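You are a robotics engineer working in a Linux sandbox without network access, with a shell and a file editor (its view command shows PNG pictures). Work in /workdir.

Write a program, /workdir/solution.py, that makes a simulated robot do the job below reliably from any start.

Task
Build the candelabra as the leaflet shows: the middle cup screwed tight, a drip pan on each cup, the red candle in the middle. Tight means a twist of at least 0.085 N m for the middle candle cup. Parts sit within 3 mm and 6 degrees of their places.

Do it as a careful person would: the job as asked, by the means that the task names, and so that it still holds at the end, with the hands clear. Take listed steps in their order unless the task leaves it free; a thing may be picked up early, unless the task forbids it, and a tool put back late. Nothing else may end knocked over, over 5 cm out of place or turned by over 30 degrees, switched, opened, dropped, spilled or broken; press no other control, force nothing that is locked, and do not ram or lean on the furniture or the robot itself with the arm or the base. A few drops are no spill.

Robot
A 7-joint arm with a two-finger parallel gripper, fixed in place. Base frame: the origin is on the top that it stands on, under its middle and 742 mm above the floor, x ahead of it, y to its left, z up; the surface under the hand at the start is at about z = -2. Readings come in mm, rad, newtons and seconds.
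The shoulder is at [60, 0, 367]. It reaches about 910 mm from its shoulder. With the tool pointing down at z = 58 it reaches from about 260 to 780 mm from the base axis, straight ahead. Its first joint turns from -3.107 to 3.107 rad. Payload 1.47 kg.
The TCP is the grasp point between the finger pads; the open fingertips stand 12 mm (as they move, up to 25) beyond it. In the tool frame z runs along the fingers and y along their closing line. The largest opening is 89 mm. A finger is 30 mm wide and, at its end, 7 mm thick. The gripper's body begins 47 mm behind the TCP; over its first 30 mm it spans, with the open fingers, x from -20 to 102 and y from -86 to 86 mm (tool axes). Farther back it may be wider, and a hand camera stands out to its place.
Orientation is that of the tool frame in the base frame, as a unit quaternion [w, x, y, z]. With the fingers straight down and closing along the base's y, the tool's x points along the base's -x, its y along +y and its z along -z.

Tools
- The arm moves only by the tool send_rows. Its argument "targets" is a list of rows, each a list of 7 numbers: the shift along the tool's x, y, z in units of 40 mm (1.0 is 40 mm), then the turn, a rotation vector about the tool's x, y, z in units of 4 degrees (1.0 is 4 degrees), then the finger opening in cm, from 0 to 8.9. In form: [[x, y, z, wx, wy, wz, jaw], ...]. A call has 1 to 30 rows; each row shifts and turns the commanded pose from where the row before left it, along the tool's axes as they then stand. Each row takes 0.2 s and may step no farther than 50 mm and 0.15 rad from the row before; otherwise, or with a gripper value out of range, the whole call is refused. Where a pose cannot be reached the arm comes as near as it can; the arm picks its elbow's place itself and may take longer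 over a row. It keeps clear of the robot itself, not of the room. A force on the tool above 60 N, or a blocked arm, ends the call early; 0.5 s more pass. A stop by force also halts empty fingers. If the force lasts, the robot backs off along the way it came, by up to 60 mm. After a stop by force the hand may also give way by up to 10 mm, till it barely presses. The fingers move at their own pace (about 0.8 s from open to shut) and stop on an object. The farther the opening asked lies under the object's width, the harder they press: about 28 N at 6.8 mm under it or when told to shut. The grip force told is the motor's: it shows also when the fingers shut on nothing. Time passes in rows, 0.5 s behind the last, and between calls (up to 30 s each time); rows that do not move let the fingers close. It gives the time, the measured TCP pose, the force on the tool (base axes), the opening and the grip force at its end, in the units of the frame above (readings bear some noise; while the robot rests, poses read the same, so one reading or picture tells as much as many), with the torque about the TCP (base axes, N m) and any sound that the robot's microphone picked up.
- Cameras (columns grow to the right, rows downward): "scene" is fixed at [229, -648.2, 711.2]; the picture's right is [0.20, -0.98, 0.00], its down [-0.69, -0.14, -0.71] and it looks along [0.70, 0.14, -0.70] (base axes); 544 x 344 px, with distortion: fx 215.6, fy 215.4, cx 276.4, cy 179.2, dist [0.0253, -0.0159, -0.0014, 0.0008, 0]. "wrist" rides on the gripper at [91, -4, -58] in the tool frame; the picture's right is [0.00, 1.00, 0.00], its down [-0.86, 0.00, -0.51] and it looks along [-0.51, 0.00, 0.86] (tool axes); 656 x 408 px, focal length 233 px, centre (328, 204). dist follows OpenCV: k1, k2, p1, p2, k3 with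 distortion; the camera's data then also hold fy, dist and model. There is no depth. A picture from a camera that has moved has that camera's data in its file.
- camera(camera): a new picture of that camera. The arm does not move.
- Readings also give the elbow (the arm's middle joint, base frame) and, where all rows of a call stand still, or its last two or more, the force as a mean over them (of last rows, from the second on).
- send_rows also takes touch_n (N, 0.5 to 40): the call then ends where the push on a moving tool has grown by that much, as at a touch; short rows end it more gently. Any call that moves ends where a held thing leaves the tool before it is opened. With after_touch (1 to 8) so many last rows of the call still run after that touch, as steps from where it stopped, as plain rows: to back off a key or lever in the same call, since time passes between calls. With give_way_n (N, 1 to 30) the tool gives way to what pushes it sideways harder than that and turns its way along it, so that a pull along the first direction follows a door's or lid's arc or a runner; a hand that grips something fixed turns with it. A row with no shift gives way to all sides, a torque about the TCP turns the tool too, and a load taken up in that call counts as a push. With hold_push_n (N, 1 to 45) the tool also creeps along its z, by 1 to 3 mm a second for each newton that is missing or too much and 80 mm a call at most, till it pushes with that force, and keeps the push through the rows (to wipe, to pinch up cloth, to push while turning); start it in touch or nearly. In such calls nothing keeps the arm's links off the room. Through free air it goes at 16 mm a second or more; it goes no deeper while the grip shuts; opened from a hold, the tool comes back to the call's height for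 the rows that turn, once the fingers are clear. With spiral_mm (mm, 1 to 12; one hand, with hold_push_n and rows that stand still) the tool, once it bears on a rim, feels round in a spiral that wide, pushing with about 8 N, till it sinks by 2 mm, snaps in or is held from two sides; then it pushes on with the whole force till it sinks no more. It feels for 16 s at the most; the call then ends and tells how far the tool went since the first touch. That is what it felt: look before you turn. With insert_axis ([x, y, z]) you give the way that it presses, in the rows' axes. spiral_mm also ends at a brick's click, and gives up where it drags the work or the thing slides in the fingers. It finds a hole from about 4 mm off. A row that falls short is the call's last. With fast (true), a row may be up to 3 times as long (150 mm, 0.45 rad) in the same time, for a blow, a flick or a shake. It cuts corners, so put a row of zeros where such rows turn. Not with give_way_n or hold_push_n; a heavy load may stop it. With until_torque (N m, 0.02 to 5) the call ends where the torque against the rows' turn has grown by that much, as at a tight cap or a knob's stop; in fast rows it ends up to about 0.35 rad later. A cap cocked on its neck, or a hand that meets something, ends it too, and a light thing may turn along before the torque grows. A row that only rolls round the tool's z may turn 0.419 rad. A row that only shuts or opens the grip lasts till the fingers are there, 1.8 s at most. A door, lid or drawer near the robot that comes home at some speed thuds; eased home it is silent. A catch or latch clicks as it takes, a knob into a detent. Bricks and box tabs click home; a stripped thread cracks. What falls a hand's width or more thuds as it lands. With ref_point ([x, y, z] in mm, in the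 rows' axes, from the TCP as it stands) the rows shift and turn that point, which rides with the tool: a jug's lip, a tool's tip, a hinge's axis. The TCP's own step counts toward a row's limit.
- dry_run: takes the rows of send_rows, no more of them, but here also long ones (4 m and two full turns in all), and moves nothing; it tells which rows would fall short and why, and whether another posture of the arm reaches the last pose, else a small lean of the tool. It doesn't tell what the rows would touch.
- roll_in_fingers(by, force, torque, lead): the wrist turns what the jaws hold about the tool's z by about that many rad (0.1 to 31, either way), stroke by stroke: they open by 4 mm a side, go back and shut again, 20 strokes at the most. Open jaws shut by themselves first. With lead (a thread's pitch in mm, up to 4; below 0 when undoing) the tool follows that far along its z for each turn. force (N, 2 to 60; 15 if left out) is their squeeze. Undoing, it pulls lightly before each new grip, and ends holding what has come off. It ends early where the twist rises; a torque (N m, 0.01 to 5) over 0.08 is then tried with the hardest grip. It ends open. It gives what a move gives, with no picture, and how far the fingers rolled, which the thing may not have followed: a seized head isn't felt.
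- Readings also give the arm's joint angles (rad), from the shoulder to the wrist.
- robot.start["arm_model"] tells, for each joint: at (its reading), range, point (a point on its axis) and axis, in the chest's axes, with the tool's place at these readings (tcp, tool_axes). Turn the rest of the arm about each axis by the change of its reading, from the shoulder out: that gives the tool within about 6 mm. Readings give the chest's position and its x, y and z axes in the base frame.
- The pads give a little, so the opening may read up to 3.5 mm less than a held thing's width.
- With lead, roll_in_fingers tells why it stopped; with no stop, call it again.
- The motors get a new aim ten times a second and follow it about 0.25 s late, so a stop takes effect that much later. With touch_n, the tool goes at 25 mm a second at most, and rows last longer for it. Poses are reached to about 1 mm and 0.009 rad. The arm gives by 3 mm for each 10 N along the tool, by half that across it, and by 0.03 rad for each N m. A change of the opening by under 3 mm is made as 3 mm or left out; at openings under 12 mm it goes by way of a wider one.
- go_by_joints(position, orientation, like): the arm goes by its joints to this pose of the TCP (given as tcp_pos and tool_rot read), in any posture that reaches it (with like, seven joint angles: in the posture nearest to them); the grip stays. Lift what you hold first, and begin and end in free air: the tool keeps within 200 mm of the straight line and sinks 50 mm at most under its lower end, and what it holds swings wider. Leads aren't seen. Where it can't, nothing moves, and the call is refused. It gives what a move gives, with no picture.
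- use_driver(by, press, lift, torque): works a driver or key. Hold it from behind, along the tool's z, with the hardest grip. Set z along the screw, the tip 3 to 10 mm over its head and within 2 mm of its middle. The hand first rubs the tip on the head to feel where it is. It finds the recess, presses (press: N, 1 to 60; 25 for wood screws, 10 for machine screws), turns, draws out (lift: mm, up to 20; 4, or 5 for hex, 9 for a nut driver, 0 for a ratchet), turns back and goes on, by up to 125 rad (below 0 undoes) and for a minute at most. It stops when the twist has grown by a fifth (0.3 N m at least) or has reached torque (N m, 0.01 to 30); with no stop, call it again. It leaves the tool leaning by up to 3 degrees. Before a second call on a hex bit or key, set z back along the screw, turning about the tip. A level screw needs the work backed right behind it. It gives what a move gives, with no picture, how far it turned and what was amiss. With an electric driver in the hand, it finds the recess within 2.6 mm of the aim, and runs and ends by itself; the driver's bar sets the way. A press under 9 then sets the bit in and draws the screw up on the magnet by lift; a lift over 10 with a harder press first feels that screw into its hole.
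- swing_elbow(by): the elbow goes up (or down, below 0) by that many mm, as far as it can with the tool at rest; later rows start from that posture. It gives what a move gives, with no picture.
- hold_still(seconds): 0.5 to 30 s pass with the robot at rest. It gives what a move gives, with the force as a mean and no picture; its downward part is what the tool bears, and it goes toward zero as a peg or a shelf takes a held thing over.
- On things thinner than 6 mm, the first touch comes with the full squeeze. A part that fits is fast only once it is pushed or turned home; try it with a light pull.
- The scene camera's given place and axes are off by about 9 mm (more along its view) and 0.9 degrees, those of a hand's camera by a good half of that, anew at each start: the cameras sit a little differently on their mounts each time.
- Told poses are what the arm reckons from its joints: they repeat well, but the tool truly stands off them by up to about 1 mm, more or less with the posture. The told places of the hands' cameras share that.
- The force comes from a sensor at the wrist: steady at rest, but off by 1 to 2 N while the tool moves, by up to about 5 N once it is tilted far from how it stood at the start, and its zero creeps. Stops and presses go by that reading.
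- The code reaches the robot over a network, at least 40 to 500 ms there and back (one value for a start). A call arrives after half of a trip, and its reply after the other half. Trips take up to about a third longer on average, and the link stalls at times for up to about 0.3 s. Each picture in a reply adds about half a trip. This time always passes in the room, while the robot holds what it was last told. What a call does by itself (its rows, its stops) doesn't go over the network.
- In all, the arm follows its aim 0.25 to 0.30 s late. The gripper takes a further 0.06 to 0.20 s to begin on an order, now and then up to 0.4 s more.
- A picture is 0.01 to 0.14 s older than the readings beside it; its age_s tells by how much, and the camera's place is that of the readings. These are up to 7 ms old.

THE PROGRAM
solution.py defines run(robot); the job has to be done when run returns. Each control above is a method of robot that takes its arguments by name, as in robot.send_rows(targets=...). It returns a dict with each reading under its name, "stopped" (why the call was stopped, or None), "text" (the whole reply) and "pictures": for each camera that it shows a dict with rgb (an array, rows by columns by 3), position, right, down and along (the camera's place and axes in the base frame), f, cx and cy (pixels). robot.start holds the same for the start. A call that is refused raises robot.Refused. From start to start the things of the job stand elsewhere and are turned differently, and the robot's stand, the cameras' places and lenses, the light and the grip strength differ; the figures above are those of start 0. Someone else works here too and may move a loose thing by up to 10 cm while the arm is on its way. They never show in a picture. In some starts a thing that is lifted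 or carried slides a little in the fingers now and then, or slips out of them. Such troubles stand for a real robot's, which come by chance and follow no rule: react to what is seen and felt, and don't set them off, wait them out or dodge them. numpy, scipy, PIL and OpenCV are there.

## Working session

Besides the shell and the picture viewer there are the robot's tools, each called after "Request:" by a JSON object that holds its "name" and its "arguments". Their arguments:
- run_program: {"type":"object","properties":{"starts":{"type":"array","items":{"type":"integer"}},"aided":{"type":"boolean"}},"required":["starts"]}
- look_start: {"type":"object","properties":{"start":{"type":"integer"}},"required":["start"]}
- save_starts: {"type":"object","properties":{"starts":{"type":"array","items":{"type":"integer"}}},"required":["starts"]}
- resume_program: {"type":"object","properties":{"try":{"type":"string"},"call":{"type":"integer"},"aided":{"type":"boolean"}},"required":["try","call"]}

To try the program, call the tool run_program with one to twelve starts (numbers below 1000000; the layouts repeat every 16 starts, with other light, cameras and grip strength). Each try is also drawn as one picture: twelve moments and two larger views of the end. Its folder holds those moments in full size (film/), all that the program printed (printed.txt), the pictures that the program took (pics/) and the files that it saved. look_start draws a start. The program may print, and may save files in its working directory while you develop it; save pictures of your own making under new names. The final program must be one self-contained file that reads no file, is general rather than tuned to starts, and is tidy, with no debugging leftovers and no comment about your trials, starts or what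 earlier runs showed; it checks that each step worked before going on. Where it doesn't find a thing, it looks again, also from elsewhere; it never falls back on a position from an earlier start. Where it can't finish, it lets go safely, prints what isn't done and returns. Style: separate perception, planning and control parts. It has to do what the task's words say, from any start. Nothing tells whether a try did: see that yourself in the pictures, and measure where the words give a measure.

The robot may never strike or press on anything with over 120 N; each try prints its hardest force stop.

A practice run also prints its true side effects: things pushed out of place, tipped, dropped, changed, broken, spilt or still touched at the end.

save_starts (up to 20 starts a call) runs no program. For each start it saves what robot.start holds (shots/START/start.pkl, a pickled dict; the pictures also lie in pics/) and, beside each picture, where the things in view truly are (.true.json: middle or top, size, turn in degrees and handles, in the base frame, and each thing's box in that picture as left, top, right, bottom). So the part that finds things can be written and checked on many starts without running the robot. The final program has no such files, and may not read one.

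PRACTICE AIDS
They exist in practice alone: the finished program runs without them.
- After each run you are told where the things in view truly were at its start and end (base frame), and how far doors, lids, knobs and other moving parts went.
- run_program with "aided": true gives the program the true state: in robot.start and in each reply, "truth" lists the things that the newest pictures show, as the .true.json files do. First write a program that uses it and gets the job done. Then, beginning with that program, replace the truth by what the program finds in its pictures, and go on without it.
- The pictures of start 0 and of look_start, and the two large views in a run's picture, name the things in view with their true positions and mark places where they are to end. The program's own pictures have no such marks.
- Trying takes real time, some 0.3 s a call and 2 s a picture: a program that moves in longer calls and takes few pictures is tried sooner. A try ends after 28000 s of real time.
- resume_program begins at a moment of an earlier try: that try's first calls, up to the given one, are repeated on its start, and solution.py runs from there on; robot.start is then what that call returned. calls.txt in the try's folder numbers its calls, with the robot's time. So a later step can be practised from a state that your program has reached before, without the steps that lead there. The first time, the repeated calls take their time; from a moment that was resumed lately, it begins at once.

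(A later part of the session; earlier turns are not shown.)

Request:
{"name": "run_program", "arguments": {"starts": [0,1,2,3,4,5,6,7], "aided": true}}

```text
start 0: the program ran to its end; ended at 108 s after 67 calls; force stops 0; side effects: none; picture: runs/007_start0/film.png
truly, at the start (base frame, mm): candelabra foot middle [608.0, -259.0, 72.0], turned 98.0 degrees; wooden column middle [750.0, -273.0, 21.0], turned -53.0 degrees; brass hub middle [492.0, -137.0, 14.0], turned 52.0 degrees; candle arm middle [414.0, -546.0, 32.0], turned -28.0 degrees; candle arm middle [427.0, -265.0, 32.0], turned 136.0 degrees; candle arm middle [610.0, -512.0, 32.0], turned -119.0 degrees; candle arm middle [316.0, -330.0, 9.0], turned -24.0 degrees; flanged wooden collar middle [532.0, -56.0, 14.0], turned 117.0 degrees; drip pan middle [646.0, -373.0, 6.0], turned -23.0 degrees; green candle middle [692.0, 51.0, 63.0], turned 101.0 degrees; drip pan middle [827.0, -171.0, 6.0], turned 19.0 degrees; green candle middle [720.0, 92.0, 63.0], turned 177.0 degrees; drip pan middle [883.0, -49.0, 6.0], turned 131.0 degrees; green candle middle [748.0, 133.0, 63.0], turned -75.0 degrees; drip pan middle [710.0, -140.0, 6.0], turned 162.0 degrees; green candle middle [636.0, -31.0, 63.0], turned -93.0 degrees
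truly, at the end (base frame, mm): candelabra foot middle [608.0, -259.0, 72.0], turned 98.0 degrees; wooden column middle [750.0, -273.0, 21.0], turned -53.0 degrees; brass hub middle [492.0, -137.0, 14.0], turned 52.0 degrees; candle arm middle [414.0, -546.0, 32.0], turned -28.0 degrees; candle arm middle [427.0, -265.0, 32.0], turned 136.0 degrees; candle arm middle [610.0, -512.0, 32.0], turned -119.0 degrees; candle arm middle [316.0, -330.0, 9.0], turned -24.0 degrees; flanged wooden collar middle [532.0, -56.0, 14.0], turned 117.0 degrees; drip pan middle [646.0, -373.0, 6.0], turned -23.0 degrees; green candle middle [692.0, 51.0, 63.0], turned 101.0 degrees; drip pan middle [827.0, -171.0, 6.0], turned 19.0 degrees; green candle middle [720.0, 92.0, 63.0], turned 177.0 degrees; drip pan middle [883.0, -49.0, 6.0], turned 131.0 degrees; green candle middle [748.0, 133.0, 63.0], turned -75.0 degrees; drip pan middle [710.0, -140.0, 6.0], turned 162.0 degrees; green candle middle [636.0, -31.0, 63.0], turned -93.0 degrees
[-0.442, -0.562, -0.021, 2.501, -0.021, 0.77, 0.017]

start 1: the program ran to its end; ended at 78 s after 67 calls; force stops 0; side effects: none; picture: runs/007_start1/film.png
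truly, at the start (base frame, mm): candelabra foot middle [508.0, -61.0, 59.0], turned 134.0 degrees; wooden column middle [368.0, 47.0, 14.0], turned 4.0 degrees; brass hub middle [595.0, 63.0, 8.0], turned 71.0 degrees; candle arm middle [678.0, -77.0, 24.0], turned -131.0 degrees; candle arm middle [500.0, -286.0, 24.0], turned -23.0 degrees; candle arm middle [710.0, -350.0, 24.0], turned -117.0 degrees; candle arm middle [582.0, -372.0, 24.0], turned -63.0 degrees; flanged wooden collar middle [831.0, -250.0, 8.0], turned 12.0 degrees; drip pan middle [527.0, 163.0, 1.0], turned -27.0 degrees; green candle middle [243.0, 114.0, 50.0], turned -51.0 degrees; drip pan middle [450.0, 217.0, 1.0], turned 161.0 degrees; green candle middle [269.0, 80.0, 50.0], turned 13.0 degrees; drip pan middle [395.0, 280.0, 1.0], turned 136.0 degrees; green candle middle [192.0, 183.0, 50.0], turned 76.0 degrees; drip pan middle [424.0, 79.0, 1.0], turned 67.0 degrees; green candle middle [294.0, 45.0, 50.0], turned -149.0 degrees
truly, at the end (base frame, mm): candelabra foot middle [508.0, -61.0, 59.0], turned 134.0 degrees; wooden column middle [368.0, 47.0, 14.0], turned 4.0 degrees; brass hub middle [595.0, 63.0, 8.0], turned 71.0 degrees; candle arm middle [678.0, -77.0, 24.0], turned -131.0 degrees; candle arm middle [500.0, -286.0, 24.0], turned -23.0 degrees; candle arm middle [710.0, -350.0, 24.0], turned -117.0 degrees; candle arm middle [582.0, -372.0, 24.0], turned -63.0 degrees; flanged wooden collar middle [831.0, -250.0, 8.0], turned 12.0 degrees; drip pan middle [527.0, 163.0, 1.0], turned -27.0 degrees; green candle middle [243.0, 114.0, 50.0], turned -51.0 degrees; drip pan middle [450.0, 217.0, 1.0], turned 161.0 degrees; green candle middle [269.0, 80.0, 50.0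], turned 13.0 degrees; drip pan middle [395.0, 280.0, 1.0], turned 136.0 degrees; green candle middle [192.0, 183.0, 50.0], turned 76.0 degrees; drip pan middle [424.0, 79.0, 1.0], turned 67.0 degrees; green candle middle [294.0, 45.0, 50.0], turned -149.0 degrees
[0.738, -0.887, 0.009, 2.684, 0.012, 0.911, -0.01]

start 2: the program ran to its end; ended at 85 s after 67 calls; force stops 0; side effects: none; picture: runs/007_start2/film.png
truly, at the start (base frame, mm): candelabra foot middle [325.0, -273.0, 61.0], turned 176.0 degrees; wooden column middle [506.0, -549.0, 17.0], turned 15.0 degrees; brass hub middle [520.0, -369.0, 10.0], turned -179.0 degrees; candle arm middle [213.0, -643.0, 23.0], turned 118.0 degrees; candle arm middle [322.0, -673.0, 26.0], turned -151.0 degrees; candle arm middle [518.0, -620.0, 6.0], turned 168.0 degrees; candle arm middle [243.0, -410.0, 26.0], turned 57.0 degrees; flanged wooden collar middle [458.0, -260.0, 11.0], turned 175.0 degrees; drip pan middle [523.0, -163.0, 4.0], turned -21.0 degrees; green candle middle [252.0, -96.0, 53.0], turned 178.0 degrees; drip pan middle [466.0, -46.0, 4.0], turned 121.0 degrees; green candle middle [251.0, 33.0, 53.0], turned -34.0 degrees; drip pan middle [483.0, 96.0, 4.0], turned -137.0 degrees; green candle middle [250.0, 76.0, 53.0], turned 45.0 degrees; drip pan middle [446.0, -182.0, 4.0], turned -102.0 degrees; green candle middle [252.0, -53.0, 53.0], turned -157.0 degrees
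truly, at the end (base frame, mm): candelabra foot middle [325.0, -273.0, 61.0], turned 176.0 degrees; wooden column middle [506.0, -549.0, 17.0], turned 15.0 degrees; brass hub middle [520.0, -369.0, 10.0], turned -179.0 degrees; candle arm middle [213.0, -643.0, 23.0], turned 118.0 degrees; candle arm middle [322.0, -673.0, 26.0], turned -151.0 degrees; candle arm middle [518.0, -620.0, 6.0], turned 168.0 degrees; candle arm middle [243.0, -410.0, 26.0], turned 57.0 degrees; flanged wooden collar middle [458.0, -260.0, 11.0], turned 175.0 degrees; drip pan middle [523.0, -163.0, 4.0], turned -21.0 degrees; green candle middle [252.0, -96.0, 53.0], turned 178.0 degrees; drip pan middle [466.0, -46.0, 4.0], turned 121.0 degrees; green candle middle [251.0, 33.0, 53.0], turned -34.0 degrees; drip pan middle [483.0, 96.0, 4.0], turned -137.0 degrees; green candle middle [250.0, 76.0, 53.0], turned 45.0 degrees; drip pan middle [446.0, -182.0, 4.0], turned -102.0 degrees; green candle middle [252.0, -53.0, 53.0], turned -157.0 degrees
[-0.761, -0.593, 0.005, 2.524, 0.007, 0.777, -0.005]
STOP stopped in row 9: the arm was blocked (forearm on something outside); the commanded pose is now the measured one

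start 3: the program ran to its end; ended at 92 s after 67 calls; force stops 0; side effects: none; picture: runs/007_start3/film.png
truly, at the start (base frame, mm): candelabra foot middle [509.0, 61.0, 63.0], turned 60.0 degrees; wooden column middle [505.0, 248.0, 15.0], turned -97.0 degrees; brass hub middle [713.0, 90.0, 8.0], turned 77.0 degrees; candle arm middle [725.0, -167.0, 29.0], turned 94.0 degrees; candle arm middle [573.0, -90.0, 25.0], turned 178.0 degrees; candle arm middle [829.0, 45.0, 25.0], turned -62.0 degrees; candle arm middle [582.0, -175.0, 25.0], turned 133.0 degrees; flanged wooden collar middle [393.0, 414.0, 9.0], turned -15.0 degrees; drip pan middle [360.0, 0.0, 1.0], turned -121.0 degrees; green candle middle [244.0, 143.0, 54.0], turned 58.0 degrees; drip pan middle [421.0, 265.0, 1.0], turned 137.0 degrees; green candle middle [282.0, 118.0, 54.0], turned -125.0 degrees; drip pan middle [342.0, 351.0, 1.0], turned 80.0 degrees; green candle middle [166.0, 194.0, 54.0], turned 29.0 degrees; drip pan middle [361.0, 186.0, 1.0], turned -96.0 degrees; green candle middle [321.0, 93.0, 54.0], turned 80.0 degrees
truly, at the end (base frame, mm): candelabra foot middle [509.0, 61.0, 63.0], turned 60.0 degrees; wooden column middle [505.0, 248.0, 15.0], turned -97.0 degrees; brass hub middle [713.0, 90.0, 8.0], turned 77.0 degrees; candle arm middle [725.0, -167.0, 29.0], turned 94.0 degrees; candle arm middle [573.0, -90.0, 25.0], turned 178.0 degrees; candle arm middle [829.0, 45.0, 25.0], turned -62.0 degrees; candle arm middle [582.0, -175.0, 25.0], turned 133.0 degrees; drip pan middle [360.0, 0.0, 1.0], turned -121.0 degrees; green candle middle [244.0, 143.0, 54.0], turned 58.0 degrees; drip pan middle [421.0, 265.0, 1.0], turned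 137.0 degrees; green candle middle [282.0, 118.0, 54.0], turned -125.0 degrees; drip pan middle [342.0, 351.0, 1.0], turned 80.0 degrees; green candle middle [166.0, 194.0, 54.0], turned 29.0 degrees; drip pan middle [361.0, 186.0, 1.0], turned -96.0 degrees; green candle middle [321.0, 93.0, 54.0], turned 80.0 degrees; drip pan middle [310.0, 266.0, 1.0], turned 146.0 degrees
[0.766, -0.735, 0.012, 2.608, 0.012, 0.834, -0.009]

start 4: the program ran to its end; ended at 83 s after 67 calls; force stops 0; side effects: none; picture: runs/007_start4/film.png
truly, at the start (base frame, mm): candelabra foot middle [577.0, -192.0, 64.0], turned 118.0 degrees; wooden column middle [630.0, 32.0, 17.0], turned 107.0 degrees; brass hub middle [527.0, -367.0, 11.0], turned 35.0 degrees; candle arm middle [868.0, -264.0, 27.0], turned 80.0 degrees; candle arm middle [688.0, -123.0, 27.0], turned -75.0 degrees; candle arm middle [629.0, -421.0, 27.0], turned 1.0 degrees; candle arm middle [743.0, -463.0, 27.0], turned -110.0 degrees; flanged wooden collar middle [395.0, -133.0, 11.0], turned 2.0 degrees; drip pan middle [513.0, 37.0, 4.0], turned -127.0 degrees; green candle middle [369.0, 28.0, 55.0], turned -43.0 degrees; drip pan middle [463.0, 108.0, 4.0], turned -135.0 degrees; green candle middle [399.0, -7.0, 55.0], turned -34.0 degrees; drip pan middle [378.0, 208.0, 4.0], turned 124.0 degrees; green candle middle [311.0, 96.0, 55.0], turned 47.0 degrees; drip pan middle [496.0, -304.0, 4.0], turned 152.0 degrees; green candle middle [428.0, -41.0, 55.0], turned 96.0 degrees
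truly, at the end (base frame, mm): candelabra foot middle [577.0, -192.0, 64.0], turned 118.0 degrees; wooden column middle [630.0, 32.0, 17.0], turned 107.0 degrees; brass hub middle [527.0, -367.0, 11.0], turned 35.0 degrees; candle arm middle [868.0, -264.0, 27.0], turned 80.0 degrees; candle arm middle [688.0, -123.0, 27.0], turned -75.0 degrees; candle arm middle [629.0, -421.0, 27.0], turned 1.0 degrees; candle arm middle [743.0, -463.0, 27.0], turned -110.0 degrees; flanged wooden collar middle [395.0, -133.0, 11.0], turned 2.0 degrees; drip pan middle [513.0, 37.0, 4.0], turned -127.0 degrees; green candle middle [369.0, 28.0, 55.0], turned -43.0 degrees; drip pan middle [463.0, 108.0, 4.0], turned -135.0 degrees; green candle middle [399.0, -7.0, 55.0], turned -34.0 degrees; drip pan middle [378.0, 208.0, 4.0], turned 124.0 degrees; green candle middle [311.0, 96.0, 55.0], turned 47.0 degrees; drip pan middle [496.0, -304.0, 4.0], turned 152.0 degrees; green candle middle [428.0, -41.0, 55.0], turned 96.0 degrees
[-1.033, -0.284, 0.206, 2.276, 0.096, 0.71, -0.068]

start 5: the program ran to its end; ended at 93 s after 67 calls; force stops 0; side effects: none; picture: runs/007_start5/film.png
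truly, at the start (base frame, mm): candelabra foot middle [393.0, 397.0, 56.0], turned 99.0 degrees; wooden column middle [756.0, 245.0, 12.0], turned 81.0 degrees; brass hub middle [268.0, 536.0, 5.0], turned -83.0 degrees; candle arm middle [763.0, 462.0, 21.0], turned 121.0 degrees; candle arm middle [674.0, 204.0, 21.0], turned -17.0 degrees; candle arm middle [544.0, 510.0, 21.0], turned 38.0 degrees; candle arm middle [647.0, 304.0, 29.0], turned -108.0 degrees; flanged wooden collar middle [395.0, 260.0, 6.0], turned 175.0 degrees; drip pan middle [436.0, 489.0, -1.0], turned 108.0 degrees; green candle middle [135.0, 261.0, 48.0], turned 161.0 degrees; drip pan middle [238.0, 333.0, -1.0], turned -166.0 degrees; green candle middle [92.0, 262.0, 48.0], turned -57.0 degrees; drip pan middle [63.0, 432.0, -1.0], turned -57.0 degrees; green candle middle [49.0, 263.0, 48.0], turned -102.0 degrees; drip pan middle [480.0, 224.0, -1.0], turned 131.0 degrees; green candle middle [177.0, 260.0, 48.0], turned -4.0 degrees
truly, at the end (base frame, mm): candelabra foot middle [393.0, 397.0, 56.0], turned 99.0 degrees; wooden column middle [756.0, 245.0, 12.0], turned 81.0 degrees; brass hub middle [268.0, 536.0, 5.0], turned -83.0 degrees; candle arm middle [763.0, 462.0, 21.0], turned 121.0 degrees; candle arm middle [674.0, 204.0, 21.0], turned -17.0 degrees; candle arm middle [544.0, 510.0, 21.0], turned 38.0 degrees; candle arm middle [647.0, 304.0, 29.0], turned -108.0 degrees; flanged wooden collar middle [395.0, 260.0, 6.0], turned 175.0 degrees; drip pan middle [436.0, 489.0, -1.0], turned 108.0 degrees; green candle middle [135.0, 261.0, 48.0], turned 161.0 degrees; drip pan middle [238.0, 333.0, -1.0], turned -166.0 degrees; green candle middle [92.0, 262.0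, 48.0], turned -57.0 degrees; drip pan middle [63.0, 432.0, -1.0], turned -57.0 degrees; green candle middle [49.0, 263.0, 48.0], turned -102.0 degrees; drip pan middle [480.0, 224.0, -1.0], turned 131.0 degrees; green candle middle [177.0, 260.0, 48.0], turned -4.0 degrees
[0.803, -0.881, 0.01, 2.681, 0.01, 0.908, -0.009]

start 6: the program ran to its end; ended at 96 s after 67 calls; force stops 0; side effects: none; picture: runs/007_start6/film.png
truly, at the start (base frame, mm): candelabra foot middle [457.0, 360.0, 66.0], turned 69.0 degrees; wooden column middle [573.0, 207.0, 20.0], turned 180.0 degrees; brass hub middle [491.0, 519.0, 14.0], turned -1.0 degrees; candle arm middle [724.0, 519.0, 30.0], turned -176.0 degrees; candle arm middle [730.0, 412.0, 39.0], turned 169.0 degrees; candle arm middle [600.0, 374.0, 30.0], turned -97.0 degrees; candle arm middle [722.0, 230.0, 30.0], turned -1.0 degrees; flanged wooden collar middle [266.0, 353.0, 14.0], turned 71.0 degrees; drip pan middle [336.0, 469.0, 7.0], turned -176.0 degrees; green candle middle [192.0, 260.0, 58.0], turned 1.0 degrees; drip pan middle [247.0, 473.0, 7.0], turned -156.0 degrees; green candle middle [148.0, 260.0, 58.0], turned -159.0 degrees; drip pan middle [58.0, 445.0, 7.0], turned -152.0 degrees; green candle middle [236.0, 259.0, 58.0], turned 174.0 degrees; drip pan middle [387.0, 194.0, 7.0], turned -18.0 degrees; green candle middle [281.0, 258.0, 58.0], turned -29.0 degrees
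truly, at the end (base frame, mm): candelabra foot middle [457.0, 360.0, 66.0], turned 69.0 degrees; wooden column middle [573.0, 207.0, 20.0], turned 180.0 degrees; brass hub middle [491.0, 519.0, 14.0], turned -1.0 degrees; candle arm middle [724.0, 519.0, 30.0], turned -176.0 degrees; candle arm middle [730.0, 412.0, 39.0], turned 169.0 degrees; candle arm middle [600.0, 374.0, 30.0], turned -97.0 degrees; candle arm middle [722.0, 230.0, 30.0], turned -1.0 degrees; flanged wooden collar middle [266.0, 353.0, 14.0], turned 71.0 degrees; drip pan middle [336.0, 469.0, 7.0], turned -176.0 degrees; green candle middle [192.0, 260.0, 58.0], turned 1.0 degrees; drip pan middle [247.0, 473.0, 7.0], turned -156.0 degrees; green candle middle [148.0, 260.0, 58.0], turned -159.0 degrees; drip pan middle [58.0, 445.0, 7.0], turned -152.0 degrees; green candle middle [236.0, 259.0, 58.0], turned 174.0 degrees; drip pan middle [387.0, 194.0, 7.0], turned -18.0 degrees; green candle middle [281.0, 258.0, 58.0], turned -29.0 degrees
[1.019, -0.314, 0.033, 2.311, 0.017, 0.709, -0.014]

start 7: the program crashed; ended at 2 s after 3 calls; force stops 0; side effects: none; picture: runs/007_start7/film.png
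truly, at the start (base frame, mm): candelabra foot middle [389.0, 87.0, 61.0], turned -34.0 degrees; wooden column middle [568.0, -151.0, 14.0], turned 153.0 degrees; brass hub middle [545.0, -8.0, 7.0], turned -34.0 degrees; candle arm middle [351.0, -19.0, 24.0], turned 138.0 degrees; candle arm middle [366.0, -376.0, 24.0], turned -114.0 degrees; candle arm middle [186.0, -156.0, 24.0], turned -23.0 degrees; candle arm middle [291.0, -117.0, 33.0], turned -129.0 degrees; flanged wooden collar middle [589.0, -94.0, 7.0], turned -115.0 degrees; drip pan middle [684.0, 1.0, 0.0], turned 3.0 degrees; green candle middle [567.0, 245.0, 52.0], turned 150.0 degrees; drip pan middle [793.0, 182.0, 0.0], turned 13.0 degrees; green candle middle [608.0, 265.0, 52.0], turned -54.0 degrees; drip pan middle [762.0, 291.0, 0.0], turned -125.0 degrees; green candle middle [649.0, 285.0, 52.0], turned -45.0 degrees; drip pan middle [625.0, 144.0, 0.0], turned -162.0 degrees; green candle middle [485.0, 205.0, 52.0], turned -107.0 degrees
truly, at the end (base frame, mm): candelabra foot middle [389.0, 87.0, 61.0], turned -34.0 degrees; wooden column middle [568.0, -151.0, 14.0], turned 153.0 degrees; brass hub middle [545.0, -8.0, 7.0], turned -34.0 degrees; candle arm middle [351.0, -19.0, 24.0], turned 138.0 degrees; candle arm middle [366.0, -376.0, 24.0], turned -114.0 degrees; candle arm middle [186.0, -156.0, 24.0], turned -23.0 degrees; candle arm middle [291.0, -117.0, 33.0], turned -129.0 degrees; flanged wooden collar middle [589.0, -94.0, 7.0], turned -115.0 degrees; drip pan middle [684.0, 1.0, 0.0], turned 3.0 degrees; green candle middle [567.0, 245.0, 52.0], turned 150.0 degrees; drip pan middle [793.0, 182.0, 0.0], turned 13.0 degrees; green candle middle [608.0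, 265.0, 52.0], turned -54.0 degrees; drip pan middle [762.0, 291.0, 0.0], turned -125.0 degrees; green candle middle [649.0, 285.0, 52.0], turned -45.0 degrees; drip pan middle [625.0, 144.0, 0.0], turned -162.0 degrees; green candle middle [485.0, 205.0, 52.0], turned -107.0 degrees
Traceback (most recent call last):
  File "solution.py", line 49, in run
    h.go(polar(az,max(r,330),400),lean(az,25),like=[np.radians(az),0,0,2,0,1,0])
    ~~~~^^^^^^^^^^^^^^^^^^^^^^^^^^^^^^^^^^^^^^^^^^^^^^^^^^^^^^^^^^^^^^^^^^^^^^^^
  File "solution.py", line 33, in go
    return s.take(s.r.go_by_joints(position=list(map(float,p)),orientation=R_to_quat(R),**k))
                  ~~~~~~~~~~~~~~~~^^^^^^^^^^^^^^^^^^^^^^^^^^^^^^^^^^^^^^^^^^^^^^^^^^^^^^^^^^
Refused: it found no way there; nothing moved
```

Request:
{"name": "run_program", "arguments": {"starts": [8,9,10,11,12,13,14,15], "aided": true}}

```text
start 8: the program ran to its end; ended at 83 s after 67 calls; force stops 0; side effects: none; picture: runs/008_start8/film.png
truly, at the start (base frame, mm): candelabra foot middle [539.0, -79.0, 68.0], turned 133.0 degrees; wooden column middle [576.0, -224.0, 18.0], turned 126.0 degrees; brass hub middle [450.0, -231.0, 11.0], turned 125.0 degrees; candle arm middle [810.0, -62.0, 29.0], turned 147.0 degrees; candle arm middle [791.0, -318.0, 29.0], turned 29.0 degrees; candle arm middle [664.0, -161.0, 29.0], turned -133.0 degrees; candle arm middle [583.0, -330.0, 29.0], turned -53.0 degrees; flanged wooden collar middle [573.0, 66.0, 12.0], turned -146.0 degrees; drip pan middle [452.0, 5.0, 4.0], turned -46.0 degrees; green candle middle [328.0, -32.0, 59.0], turned -80.0 degrees; drip pan middle [494.0, 65.0, 4.0], turned 96.0 degrees; green candle middle [285.0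, -11.0, 59.0], turned 88.0 degrees; drip pan middle [327.0, 212.0, 4.0], turned -7.0 degrees; green candle middle [372.0, -53.0, 59.0], turned -48.0 degrees; drip pan middle [647.0, -16.0, 4.0], turned 3.0 degrees; green candle middle [415.0, -74.0, 59.0], turned -144.0 degrees
truly, at the end (base frame, mm): candelabra foot middle [539.0, -79.0, 68.0], turned 133.0 degrees; wooden column middle [576.0, -224.0, 18.0], turned 126.0 degrees; brass hub middle [450.0, -231.0, 11.0], turned 125.0 degrees; candle arm middle [810.0, -62.0, 29.0], turned 147.0 degrees; candle arm middle [791.0, -318.0, 29.0], turned 29.0 degrees; candle arm middle [664.0, -161.0, 29.0], turned -133.0 degrees; candle arm middle [583.0, -330.0, 29.0], turned -53.0 degrees; flanged wooden collar middle [573.0, 66.0, 12.0], turned -146.0 degrees; drip pan middle [452.0, 5.0, 4.0], turned -46.0 degrees; green candle middle [328.0, -32.0, 59.0], turned -80.0 degrees; drip pan middle [494.0, 65.0, 4.0], turned 96.0 degrees; green candle middle [285.0, -11.0, 59.0], turned 88.0 degrees; drip pan middle [327.0, 212.0, 4.0], turned -7.0 degrees; green candle middle [372.0, -53.0, 59.0], turned -48.0 degrees; drip pan middle [647.0, -16.0, 4.0], turned 3.0 degrees; green candle middle [415.0, -74.0, 59.0], turned -144.0 degrees
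[0.258, -0.885, 0.003, 2.683, 0.002, 0.913, -0.003]

start 9: the program ran to its end; ended at 83 s after 67 calls; force stops 0; side effects: none; picture: runs/008_start9/film.png
truly, at the start (base frame, mm): candelabra foot middle [461.0, 29.0, 57.0], turned 135.0 degrees; wooden column middle [586.0, -40.0, 13.0], turned 14.0 degrees; brass hub middle [653.0, 129.0, 6.0], turned -68.0 degrees; candle arm middle [770.0, 34.0, 22.0], turned 177.0 degrees; candle arm middle [750.0, -137.0, 5.0], turned 55.0 degrees; candle arm middle [596.0, -234.0, 22.0], turned -34.0 degrees; candle arm middle [433.0, -115.0, 22.0], turned 179.0 degrees; flanged wooden collar middle [703.0, 62.0, 7.0], turned 37.0 degrees; drip pan middle [415.0, 256.0, 0.0], turned -18.0 degrees; green candle middle [242.0, 146.0, 49.0], turned 55.0 degrees; drip pan middle [379.0, 309.0, 0.0], turned 158.0 degrees; green candle middle [205.0, 168.0, 49.0], turned -38.0 degrees; drip pan middle [288.0, 357.0, 0.0], turned -80.0 degrees; green candle middle [168.0, 191.0, 49.0], turned 13.0 degrees; drip pan middle [393.0, 181.0, 0.0], turned -113.0 degrees; green candle middle [279.0, 123.0, 49.0], turned -42.0 degrees
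truly, at the end (base frame, mm): candelabra foot middle [461.0, 29.0, 57.0], turned 135.0 degrees; wooden column middle [586.0, -40.0, 13.0], turned 14.0 degrees; brass hub middle [653.0, 129.0, 6.0], turned -68.0 degrees; candle arm middle [770.0, 34.0, 22.0], turned 177.0 degrees; candle arm middle [750.0, -137.0, 5.0], turned 55.0 degrees; candle arm middle [596.0, -234.0, 22.0], turned -34.0 degrees; candle arm middle [433.0, -115.0, 22.0], turned 179.0 degrees; flanged wooden collar middle [703.0, 62.0, 7.0], turned 37.0 degrees; drip pan middle [415.0, 256.0, 0.0], turned -18.0 degrees; green candle middle [242.0, 146.0, 49.0], turned 55.0 degrees; drip pan middle [379.0, 309.0, 0.0], turned 158.0 degrees; green candle middle [205.0, 168.0, 49.0], turned -38.0 degrees; drip pan middle [288.0, 357.0, 0.0], turned -80.0 degrees; green candle middle [168.0, 191.0, 49.0], turned 13.0 degrees; drip pan middle [393.0, 181.0, 0.0], turned -113.0 degrees; green candle middle [279.0, 123.0, 49.0], turned -42.0 degrees
[0.822, -0.288, 0.195, 2.283, 0.096, 0.705, -0.07]

start 10: the program ran to its end; ended at 88 s after 67 calls; force stops 0; side effects: none; picture: runs/008_start10/film.png
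truly, at the start (base frame, mm): candelabra foot middle [473.0, 346.0, 62.0], turned -158.0 degrees; wooden column middle [478.0, 219.0, 14.0], turned 153.0 degrees; brass hub middle [310.0, 408.0, 7.0], turned 62.0 degrees; candle arm middle [670.0, 527.0, 2.0], turned -66.0 degrees; candle arm middle [738.0, 188.0, 24.0], turned -164.0 degrees; candle arm middle [550.0, 517.0, 21.0], turned -33.0 degrees; candle arm middle [615.0, 201.0, 24.0], turned 158.0 degrees; flanged wooden collar middle [359.0, 516.0, 7.0], turned 8.0 degrees; drip pan middle [243.0, 500.0, 0.0], turned -2.0 degrees; green candle middle [152.0, 278.0, 53.0], turned 169.0 degrees; drip pan middle [216.0, 398.0, 0.0], turned -150.0 degrees; green candle middle [106.0, 274.0, 53.0], turned 116.0 degrees; drip pan middle [56.0, 449.0, 0.0], turned -28.0 degrees; green candle middle [59.0, 270.0, 53.0], turned 113.0 degrees; drip pan middle [398.0, 220.0, 0.0], turned -35.0 degrees; green candle middle [246.0, 287.0, 53.0], turned 67.0 degrees
truly, at the end (base frame, mm): candelabra foot middle [473.0, 346.0, 62.0], turned -158.0 degrees; wooden column middle [478.0, 219.0, 14.0], turned 153.0 degrees; brass hub middle [310.0, 408.0, 7.0], turned 62.0 degrees; candle arm middle [670.0, 527.0, 2.0], turned -66.0 degrees; candle arm middle [738.0, 188.0, 24.0], turned -164.0 degrees; candle arm middle [550.0, 517.0, 21.0], turned -33.0 degrees; candle arm middle [615.0, 201.0, 24.0], turned 158.0 degrees; flanged wooden collar middle [359.0, 516.0, 7.0], turned 8.0 degrees; drip pan middle [243.0, 500.0, 0.0], turned -2.0 degrees; green candle middle [152.0, 278.0, 53.0], turned 169.0 degrees; drip pan middle [216.0, 398.0, 0.0], turned -150.0 degrees; green candle middle [106.0, 274.0, 53.0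], turned 116.0 degrees; drip pan middle [56.0, 449.0, 0.0], turned -28.0 degrees; green candle middle [59.0, 270.0, 53.0], turned 113.0 degrees; drip pan middle [398.0, 220.0, 0.0], turned -35.0 degrees; green candle middle [246.0, 287.0, 53.0], turned 67.0 degrees
[1.316, -0.372, 0.04, 2.358, 0.023, 0.719, -0.016]

start 11: the program ran to its end; ended at 82 s after 67 calls; force stops 0; side effects: none; picture: runs/008_start11/film.png
truly, at the start (base frame, mm): candelabra foot middle [455.0, -108.0, 68.0], turned -135.0 degrees; wooden column middle [624.0, -30.0, 20.0], turned 140.0 degrees; brass hub middle [558.0, 27.0, 14.0], turned 150.0 degrees; candle arm middle [716.0, -230.0, 33.0], turned 175.0 degrees; candle arm middle [826.0, -216.0, 30.0], turned 121.0 degrees; candle arm middle [692.0, -373.0, 30.0], turned -174.0 degrees; candle arm middle [540.0, -376.0, 30.0], turned 95.0 degrees; flanged wooden collar middle [499.0, -297.0, 14.0], turned 161.0 degrees; drip pan middle [413.0, 52.0, 7.0], turned -5.0 degrees; green candle middle [292.0, 25.0, 59.0], turned 105.0 degrees; drip pan middle [454.0, 219.0, 7.0], turned 124.0 degrees; green candle middle [236.0, 97.0, 59.0], turned 180.0 degrees; drip pan middle [389.0, 270.0, 7.0], turned -79.0 degrees; green candle middle [208.0, 133.0, 59.0], turned -37.0 degrees; drip pan middle [450.0, 136.0, 7.0], turned 20.0 degrees; green candle middle [319.0, -11.0, 59.0], turned -118.0 degrees
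truly, at the end (base frame, mm): candelabra foot middle [552.0, -128.0, 68.0], turned -133.0 degrees; wooden column middle [624.0, -30.0, 20.0], turned 140.0 degrees; brass hub middle [558.0, 27.0, 14.0], turned 150.0 degrees; candle arm middle [716.0, -230.0, 33.0], turned 175.0 degrees; candle arm middle [826.0, -216.0, 30.0], turned 121.0 degrees; candle arm middle [692.0, -373.0, 30.0], turned -174.0 degrees; candle arm middle [540.0, -376.0, 30.0], turned 95.0 degrees; flanged wooden collar middle [499.0, -297.0, 14.0], turned 161.0 degrees; drip pan middle [413.0, 52.0, 7.0], turned -5.0 degrees; green candle middle [292.0, 25.0, 59.0], turned 105.0 degrees; drip pan middle [454.0, 219.0, 7.0], turned 124.0 degrees; green candle middle [236.0, 97.0, 59.0], turned 180.0 degrees; drip pan middle [389.0, 270.0, 7.0], turned -79.0 degrees; green candle middle [208.0, 133.0, 59.0], turned -37.0 degrees; drip pan middle [450.0, 136.0, 7.0], turned 20.0 degrees; green candle middle [319.0, -11.0, 59.0], turned -118.0 degrees
[0.527, -0.344, 0.028, 2.335, 0.017, 0.716, -0.014]

start 12: the program ran to its end; ended at 94 s after 67 calls; force stops 0; side effects: none; picture: runs/008_start12/film.png
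truly, at the start (base frame, mm): candelabra foot middle [558.0, -4.0, 66.0], turned -127.0 degrees; wooden column middle [407.0, -6.0, 20.0], turned 53.0 degrees; brass hub middle [649.0, 40.0, 13.0], turned -76.0 degrees; candle arm middle [872.0, -67.0, 30.0], turned -34.0 degrees; candle arm middle [864.0, -184.0, 26.0], turned 47.0 degrees; candle arm middle [587.0, -344.0, 30.0], turned 161.0 degrees; candle arm middle [772.0, -265.0, 30.0], turned -14.0 degrees; flanged wooden collar middle [557.0, -158.0, 14.0], turned 94.0 degrees; drip pan middle [491.0, 96.0, 6.0], turned -20.0 degrees; green candle middle [280.0, 137.0, 57.0], turned -56.0 degrees; drip pan middle [423.0, 145.0, 6.0], turned 73.0 degrees; green candle middle [312.0, 105.0, 57.0], turned -7.0 degrees; drip pan middle [294.0, 306.0, 6.0], turned 52.0 degrees; green candle middle [216.0, 199.0, 57.0], turned -180.0 degrees; drip pan middle [604.0, 148.0, 6.0], turned 76.0 degrees; green candle middle [344.0, 74.0, 57.0], turned -67.0 degrees
truly, at the end (base frame, mm): candelabra foot middle [558.0, -4.0, 66.0], turned -127.0 degrees; wooden column middle [407.0, -6.0, 20.0], turned 53.0 degrees; brass hub middle [649.0, 40.0, 13.0], turned -76.0 degrees; candle arm middle [872.0, -67.0, 30.0], turned -34.0 degrees; candle arm middle [864.0, -184.0, 26.0], turned 47.0 degrees; candle arm middle [587.0, -344.0, 30.0], turned 161.0 degrees; candle arm middle [772.0, -265.0, 30.0], turned -14.0 degrees; flanged wooden collar middle [557.0, -158.0, 14.0], turned 94.0 degrees; drip pan middle [491.0, 96.0, 6.0], turned -20.0 degrees; green candle middle [280.0, 137.0, 57.0], turned -56.0 degrees; drip pan middle [423.0, 145.0, 6.0], turned 73.0 degrees; green candle middle [312.0, 105.0,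 57.0], turned -7.0 degrees; drip pan middle [294.0, 306.0, 6.0], turned 52.0 degrees; green candle middle [216.0, 199.0, 57.0], turned -180.0 degrees; drip pan middle [604.0, 148.0, 6.0], turned 76.0 degrees; green candle middle [344.0, 74.0, 57.0], turned -67.0 degrees
[-0.377, -0.571, -0.012, 2.506, -0.009, 0.77, 0.007]

start 13: the program ran to its end; ended at 79 s after 67 calls; force stops 0; side effects: none; picture: runs/008_start13/film.png
truly, at the start (base frame, mm): candelabra foot middle [376.0, 361.0, 60.0], turned -178.0 degrees; wooden column middle [435.0, 487.0, 13.0], turned 125.0 degrees; brass hub middle [375.0, 530.0, 6.0], turned 133.0 degrees; candle arm middle [723.0, 285.0, 2.0], turned 160.0 degrees; candle arm middle [681.0, 212.0, 23.0], turned 31.0 degrees; candle arm middle [813.0, 379.0, 20.0], turned -126.0 degrees; candle arm middle [548.0, 316.0, 23.0], turned 72.0 degrees; flanged wooden collar middle [539.0, 411.0, 7.0], turned -167.0 degrees; drip pan middle [491.0, 505.0, -1.0], turned 66.0 degrees; green candle middle [193.0, 261.0, 51.0], turned 5.0 degrees; drip pan middle [286.0, 475.0, -1.0], turned -155.0 degrees; green candle middle [107.0, 291.0, 51.0], turned 75.0 degrees; drip pan middle [44.0, 501.0, -1.0], turned 66.0 degrees; green candle middle [64.0, 307.0, 51.0], turned 115.0 degrees; drip pan middle [246.0, 369.0, -1.0], turned 36.0 degrees; green candle middle [236.0, 246.0, 51.0], turned -20.0 degrees
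truly, at the end (base frame, mm): candelabra foot middle [376.0, 280.0, 60.0], turned -178.0 degrees; wooden column middle [435.0, 487.0, 13.0], turned 125.0 degrees; brass hub middle [375.0, 530.0, 6.0], turned 133.0 degrees; candle arm middle [723.0, 285.0, 2.0], turned 160.0 degrees; candle arm middle [681.0, 212.0, 23.0], turned 31.0 degrees; candle arm middle [813.0, 379.0, 20.0], turned -126.0 degrees; candle arm middle [548.0, 316.0, 23.0], turned 72.0 degrees; flanged wooden collar middle [539.0, 411.0, 7.0], turned -167.0 degrees; drip pan middle [491.0, 505.0, -1.0], turned 66.0 degrees; green candle middle [193.0, 261.0, 51.0], turned 5.0 degrees; drip pan middle [286.0, 475.0, -1.0], turned -155.0 degrees; green candle middle [107.0, 291.0, 51.0], turned 75.0 degrees; drip pan middle [44.0, 501.0, -1.0], turned 66.0 degrees; green candle middle [64.0, 307.0, 51.0], turned 115.0 degrees; drip pan middle [246.0, 369.0, -1.0], turned 36.0 degrees; green candle middle [236.0, 246.0, 51.0], turned -20.0 degrees
[1.386, -0.501, 0.033, 2.457, 0.024, 0.749, -0.014]

start 14: the program ran to its end; ended at 80 s after 67 calls; force stops 0; side effects: none; picture: runs/008_start14/film.png
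truly, at the start (base frame, mm): candelabra foot middle [523.0, -1.0, 73.0], turned -137.0 degrees; wooden column middle [727.0, 102.0, 22.0], turned -41.0 degrees; brass hub middle [643.0, 139.0, 15.0], turned 160.0 degrees; candle arm middle [830.0, -103.0, 33.0], turned 74.0 degrees; candle arm middle [635.0, -273.0, 33.0], turned -44.0 degrees; candle arm middle [474.0, 227.0, 33.0], turned 146.0 degrees; candle arm middle [577.0, -73.0, 10.0], turned 19.0 degrees; flanged wooden collar middle [420.0, -56.0, 15.0], turned -127.0 degrees; drip pan middle [383.0, 154.0, 7.0], turned -46.0 degrees; green candle middle [273.0, 124.0, 64.0], turned 173.0 degrees; drip pan middle [394.0, 303.0, 7.0], turned 137.0 degrees; green candle middle [234.0, 156.0, 64.0], turned 8.0 degrees; drip pan middle [259.0, 379.0, 7.0], turned 108.0 degrees; green candle middle [196.0, 187.0, 64.0], turned 25.0 degrees; drip pan middle [235.0, 50.0, 7.0], turned 65.0 degrees; green candle middle [350.0, 62.0, 64.0], turned 53.0 degrees
truly, at the end (base frame, mm): candelabra foot middle [523.0, -1.0, 73.0], turned -137.0 degrees; wooden column middle [727.0, 102.0, 22.0], turned -41.0 degrees; brass hub middle [643.0, 139.0, 15.0], turned 160.0 degrees; candle arm middle [830.0, -103.0, 33.0], turned 74.0 degrees; candle arm middle [635.0, -273.0, 33.0], turned -44.0 degrees; candle arm middle [474.0, 227.0, 33.0], turned 146.0 degrees; candle arm middle [577.0, -73.0, 10.0], turned 19.0 degrees; flanged wooden collar middle [420.0, -56.0, 15.0], turned -127.0 degrees; drip pan middle [383.0, 154.0, 7.0], turned -46.0 degrees; green candle middle [273.0, 124.0, 64.0], turned 173.0 degrees; drip pan middle [394.0, 303.0, 7.0], turned 137.0 degrees; green candle middle [234.0, 156.0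, 64.0], turned 8.0 degrees; drip pan middle [259.0, 379.0, 7.0], turned 108.0 degrees; green candle middle [196.0, 187.0, 64.0], turned 25.0 degrees; drip pan middle [235.0, 50.0, 7.0], turned 65.0 degrees; green candle middle [350.0, 62.0, 64.0], turned 53.0 degrees
[0.895, -0.335, 0.021, 2.325, 0.017, 0.714, -0.014]

start 15: the program ran to its end; ended at 85 s after 67 calls; force stops 0; side effects: none; picture: runs/008_start15/film.png
truly, at the start (base frame, mm): candelabra foot middle [542.0, 10.0, 61.0], turned 121.0 degrees; wooden column middle [657.0, 110.0, 13.0], turned 164.0 degrees; brass hub middle [541.0, -131.0, 6.0], turned -103.0 degrees; candle arm middle [624.0, -92.0, 19.0], turned 138.0 degrees; candle arm middle [756.0, -250.0, 23.0], turned -80.0 degrees; candle arm middle [664.0, -246.0, 23.0], turned 112.0 degrees; candle arm middle [712.0, 11.0, 23.0], turned -84.0 degrees; flanged wooden collar middle [565.0, 128.0, 6.0], turned -23.0 degrees; drip pan middle [491.0, 149.0, -1.0], turned -137.0 degrees; green candle middle [276.0, 76.0, 51.0], turned -61.0 degrees; drip pan middle [425.0, 264.0, -1.0], turned 172.0 degrees; green candle middle [310.0, 45.0, 51.0], turned 33.0 degrees; drip pan middle [313.0, 278.0, -1.0], turned 65.0 degrees; green candle middle [208.0, 138.0, 51.0], turned 146.0 degrees; drip pan middle [372.0, 125.0, -1.0], turned -169.0 degrees; green candle middle [345.0, 14.0, 51.0], turned -58.0 degrees
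truly, at the end (base frame, mm): candelabra foot middle [542.0, 10.0, 61.0], turned 121.0 degrees; wooden column middle [657.0, 110.0, 13.0], turned 164.0 degrees; brass hub middle [541.0, -131.0, 6.0], turned -103.0 degrees; candle arm middle [624.0, -92.0, 19.0], turned 138.0 degrees; candle arm middle [756.0, -250.0, 23.0], turned -80.0 degrees; candle arm middle [664.0, -246.0, 23.0], turned 112.0 degrees; candle arm middle [712.0, 11.0, 23.0], turned -84.0 degrees; flanged wooden collar middle [565.0, 128.0, 6.0], turned -23.0 degrees; drip pan middle [491.0, 149.0, -1.0], turned -137.0 degrees; green candle middle [276.0, 76.0, 51.0], turned -61.0 degrees; drip pan middle [425.0, 264.0, -1.0], turned 172.0 degrees; green candle middle [310.0, 45.0, 51.0], turned 33.0 degrees; drip pan middle [313.0, 278.0, -1.0], turned 65.0 degrees; green candle middle [208.0, 138.0, 51.0], turned 146.0 degrees; drip pan middle [372.0, 125.0, -1.0], turned -169.0 degrees; green candle middle [345.0, 14.0, 51.0], turned -58.0 degrees
[-0.18, -0.318, 0.005, 2.313, 0.005, 0.71, -0.005]
```

```bash
cd /workdir; ls runs
```

```text
002_start1
003_start12
004_start12
005_start12
006_start5
007_start0
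007_start1
007_start2
007_start3
007_start4
007_start5
007_start6
007_start7
008_start10
008_start11
008_start12
008_start13
008_start14
008_start15
008_start8
008_start9
```

```bash
cd /workdir
python3 - <<'E'
import pickle,cv2,numpy as np,sys
L=pickle.load(open('runs/007_start2/log.pkl','rb'))
for l in L[:13]: print(l[0],l[1]['clock'],l[1]['tcp_pos'],l[1]['joint angles'],l[1]['elbow'])
print(pickle.load(open('shots/7/start.pkl','rb'))['joint angles'])
for s in (11,13):
  L=pickle.load(open(f'runs/008_start{s}/log.pkl','rb'))
  print([[t['centre'][:2] for t in l[2]['truth'] if 'foot' in t['name']] for l in L[9:15]])
E
ls runs/007_start2/film
```

```text
survey 15.9 [179.9, 329.7, 349.5] [1.061, -0.775, 0.154, 2.766, 0.188, 0.714, -0.145] [-29.0, -142.1, 612.9]
survey 18.6 [345.6, 199.8, 350.7] [0.606, -0.782, 0.009, 2.777, -0.002, 0.707, 0.01] [-79.0, -96.2, 612.0]
survey 21.4 [411.0, 0.6, 350.1] [0.145, -0.773, -0.14, 2.766, -0.162, 0.712, 0.119] [-104.8, -31.1, 612.7]
survey 24.3 [346.8, -200.7, 349.4] [-0.305, -0.799, -0.291, 2.761, -0.347, 0.744, 0.264] [-110.9, 38.1, 607.1]
survey 27.1 [179.9, -329.2, 348.6] [-0.412, -0.997, -0.691, 2.709, -0.838, 0.984, 0.635] [-158.8, 58.9, 559.9]
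survey 30.4 [380.7, -553.7, 352.0] [1.152, -0.518, -2.018, 1.759, -0.705, 0.778, 0.44] [35.9, -170.0, 610.0]
survey 33.4 [576.8, -375.8, 351.1] [1.52, -0.576, -1.937, 1.752, -0.778, 0.817, 0.476] [100.1, -178.0, 602.2]
survey 37.1 [686.3, -134.1, 350.3] [1.929, -0.618, -1.902, 1.737, -0.831, 0.85, 0.503] [170.9, -155.1, 596.0]
survey 40.2 [684.8, 132.9, 349.9] [2.323, -0.653, -1.852, 1.742, -0.89, 0.874, 0.536] [226.0, -104.2, 590.8]
survey 43.9 [577.8, 375.9, 350.9] [2.735, -0.679, -1.829, 1.731, -0.916, 0.897, 0.545] [259.3, -30.1, 586.9]
survey 46.9 [395.5, 540.2, 350.8] [3.063, -0.942, -1.587, 1.721, -1.211, 1.115, 0.667] [301.0, 34.1, 537.8]
foot 55.9 [306.7, -255.6, 180.1] [0.339, -1.627, -1.552, 2.922, -1.986, 1.316, 0.962] [-198.8, -146.9, 352.1]
foot 59.9 [325.8, -272.5, 185.0] [0.85, -1.576, -1.375, 2.421, -1.424, 1.703, 1.984] [-94.9, -254.1, 375.1]
[-0.901, -0.469, 0.093, 2.613, 0.051, 0.998, 2.297]
[[[455.0, -108.0]], [[455.0, -108.0]], [[455.0, -108.0]], [[455.0, -108.0]], [[552.0, -128.0]], [[552.0, -128.0]]]
[[[376.0, 361.0]], [[376.0, 361.0]], [[376.0, 361.0]], [[376.0, 361.0]], [[376.0, 280.0]], [[376.0, 280.0]]]
00_0s.png
01_5s.png
02_18s.png
03_23s.png
04_29s.png
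05_36s.png
06_52s.png
07_58s.png
08_64s.png
09_71s.png
10_82s.png
11_85s.png
```

View /workdir/runs/007_start2/film.png

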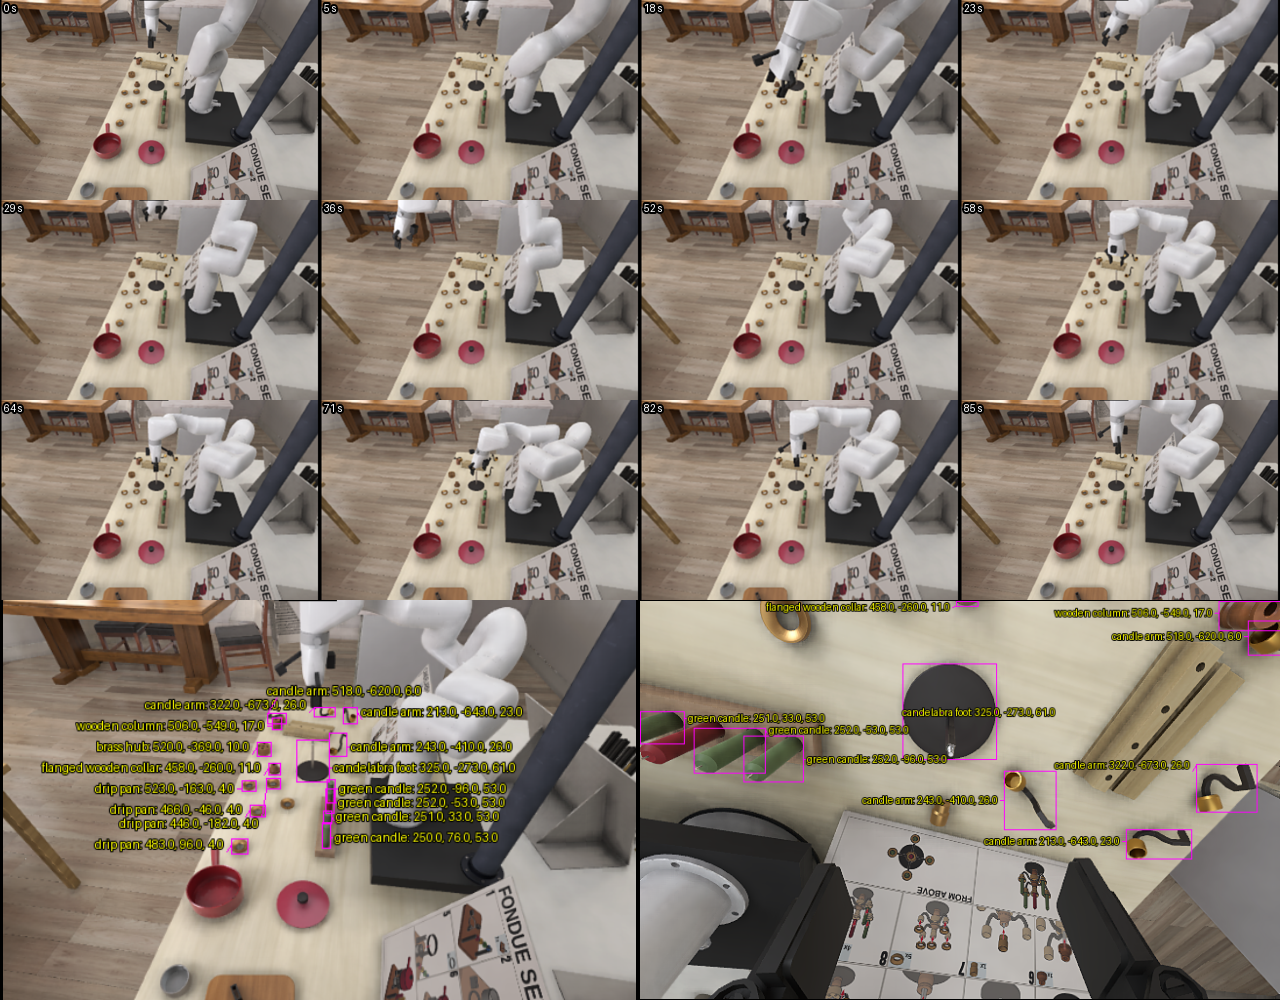

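```bash
cd /workdir
cat > dev/data.py <<'E'
import pickle,glob,numpy as np
def load(s):
    f=glob.glob(f'/workdir/runs/00[78]_start{s}/log.pkl')
    return pickle.load(open(f[0],'rb')) if f else None
def truth(L):
    T={}
    for l in L:
        for t in l[2].get('truth',[]): T.setdefault((t['name'],tuple(t['centre'])),t)
    return list(T.values())
STARTS=[s for s in range(16) if s!=7]
E
python3 - <<'E'
import sys;sys.path.insert(0,'dev')
from data import *
import cv2
out=[];out2=[]
for s in STARTS:
    L=load(s);T=truth(L[:11]);f=[t for t in T if 'foot' in t['name']][0]
    C=[l[2]['pictures']['wrist'] for l in L[:11]]
    c=min(C[5:],key=lambda c:np.linalg.norm(c['position'][:2]-f['centre'][:2]))
    R=np.array([c['right'],c['down'],c['along']])
    a=np.linspace(0,6.28,200);P=np.c_[f['centre'][0]+110*np.cos(a),f['centre'][1]+110*np.sin(a),0*a]
    q=(P-c['position'])@R.T;uv=(q[:,:2]/q[:,2:]*c['f']+[328,204]).astype(int)
    tab=np.median(c['rgb'][uv[:,1],uv[:,0]],0)
    print(s,tab,'dist' in c,sorted(set(t['name'] for t in truth(L)))[-3:], [ (t['tilt']) for t in truth(L) if 'middle' in t['name']])
    l=np.log((cv2.GaussianBlur(c['rgb'].astype(np.float32),(0,0),.7)+8)/(tab+8))
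    warm=l[...,0]-l[...,2]
    out.append(c['rgb'][30:330,128:528,::-1]); out2.append(cv2.applyColorMap(np.clip(warm*255/1.2,0,255).astype(np.uint8),cv2.COLORMAP_TURBO)[30:330,128:528])
out.append(out[0]*0);out2.append(out[0]*0)
cv2.imwrite('dev/a.png',np.vstack([np.hstack(out[i*4:i*4+4]) for i in range(4)]))
cv2.imwrite('dev/b.png',np.vstack([np.hstack(out2[i*4:i*4+4]) for i in range(4)]))
E
```

```text
0 [163. 163. 145.] False ['flanged wooden collar', 'green candle', 'wooden column'] []
1 [175. 163. 134.] False ['flanged wooden collar', 'green candle', 'wooden column'] []
2 [236. 227. 202.] False ['flanged wooden collar', 'green candle', 'wooden column'] []
3 [186. 168. 151.] False ['flanged wooden collar', 'green candle', 'wooden column'] []
4 [195.  179.5 140. ] False ['flanged wooden collar', 'green candle', 'wooden column'] []
5 [205. 192. 182.] False ['flanged wooden collar', 'green candle', 'wooden column'] []
6 [191. 185. 157.] False ['flanged wooden collar', 'green candle', 'wooden column'] []
8 [213. 197. 185.] False ['flanged wooden collar', 'green candle', 'wooden column'] []
9 [193. 167. 143.] False ['flanged wooden collar', 'green candle', 'wooden column'] []
10 [153. 138. 123.] False ['flanged wooden collar', 'green candle', 'wooden column'] []
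11 [209. 203. 159.] False ['flanged wooden collar', 'green candle', 'wooden column'] []
12 [185. 160. 138.] False ['flanged wooden collar', 'green candle', 'wooden column'] []
13 [175.  160.5 145. ] False ['flanged wooden collar', 'green candle', 'wooden column'] []
14 [134.5 113.   94.5] False ['flanged wooden collar', 'green candle', 'wooden column'] []
15 [196. 184. 156.] False ['flanged wooden collar', 'green candle', 'wooden column'] []
```

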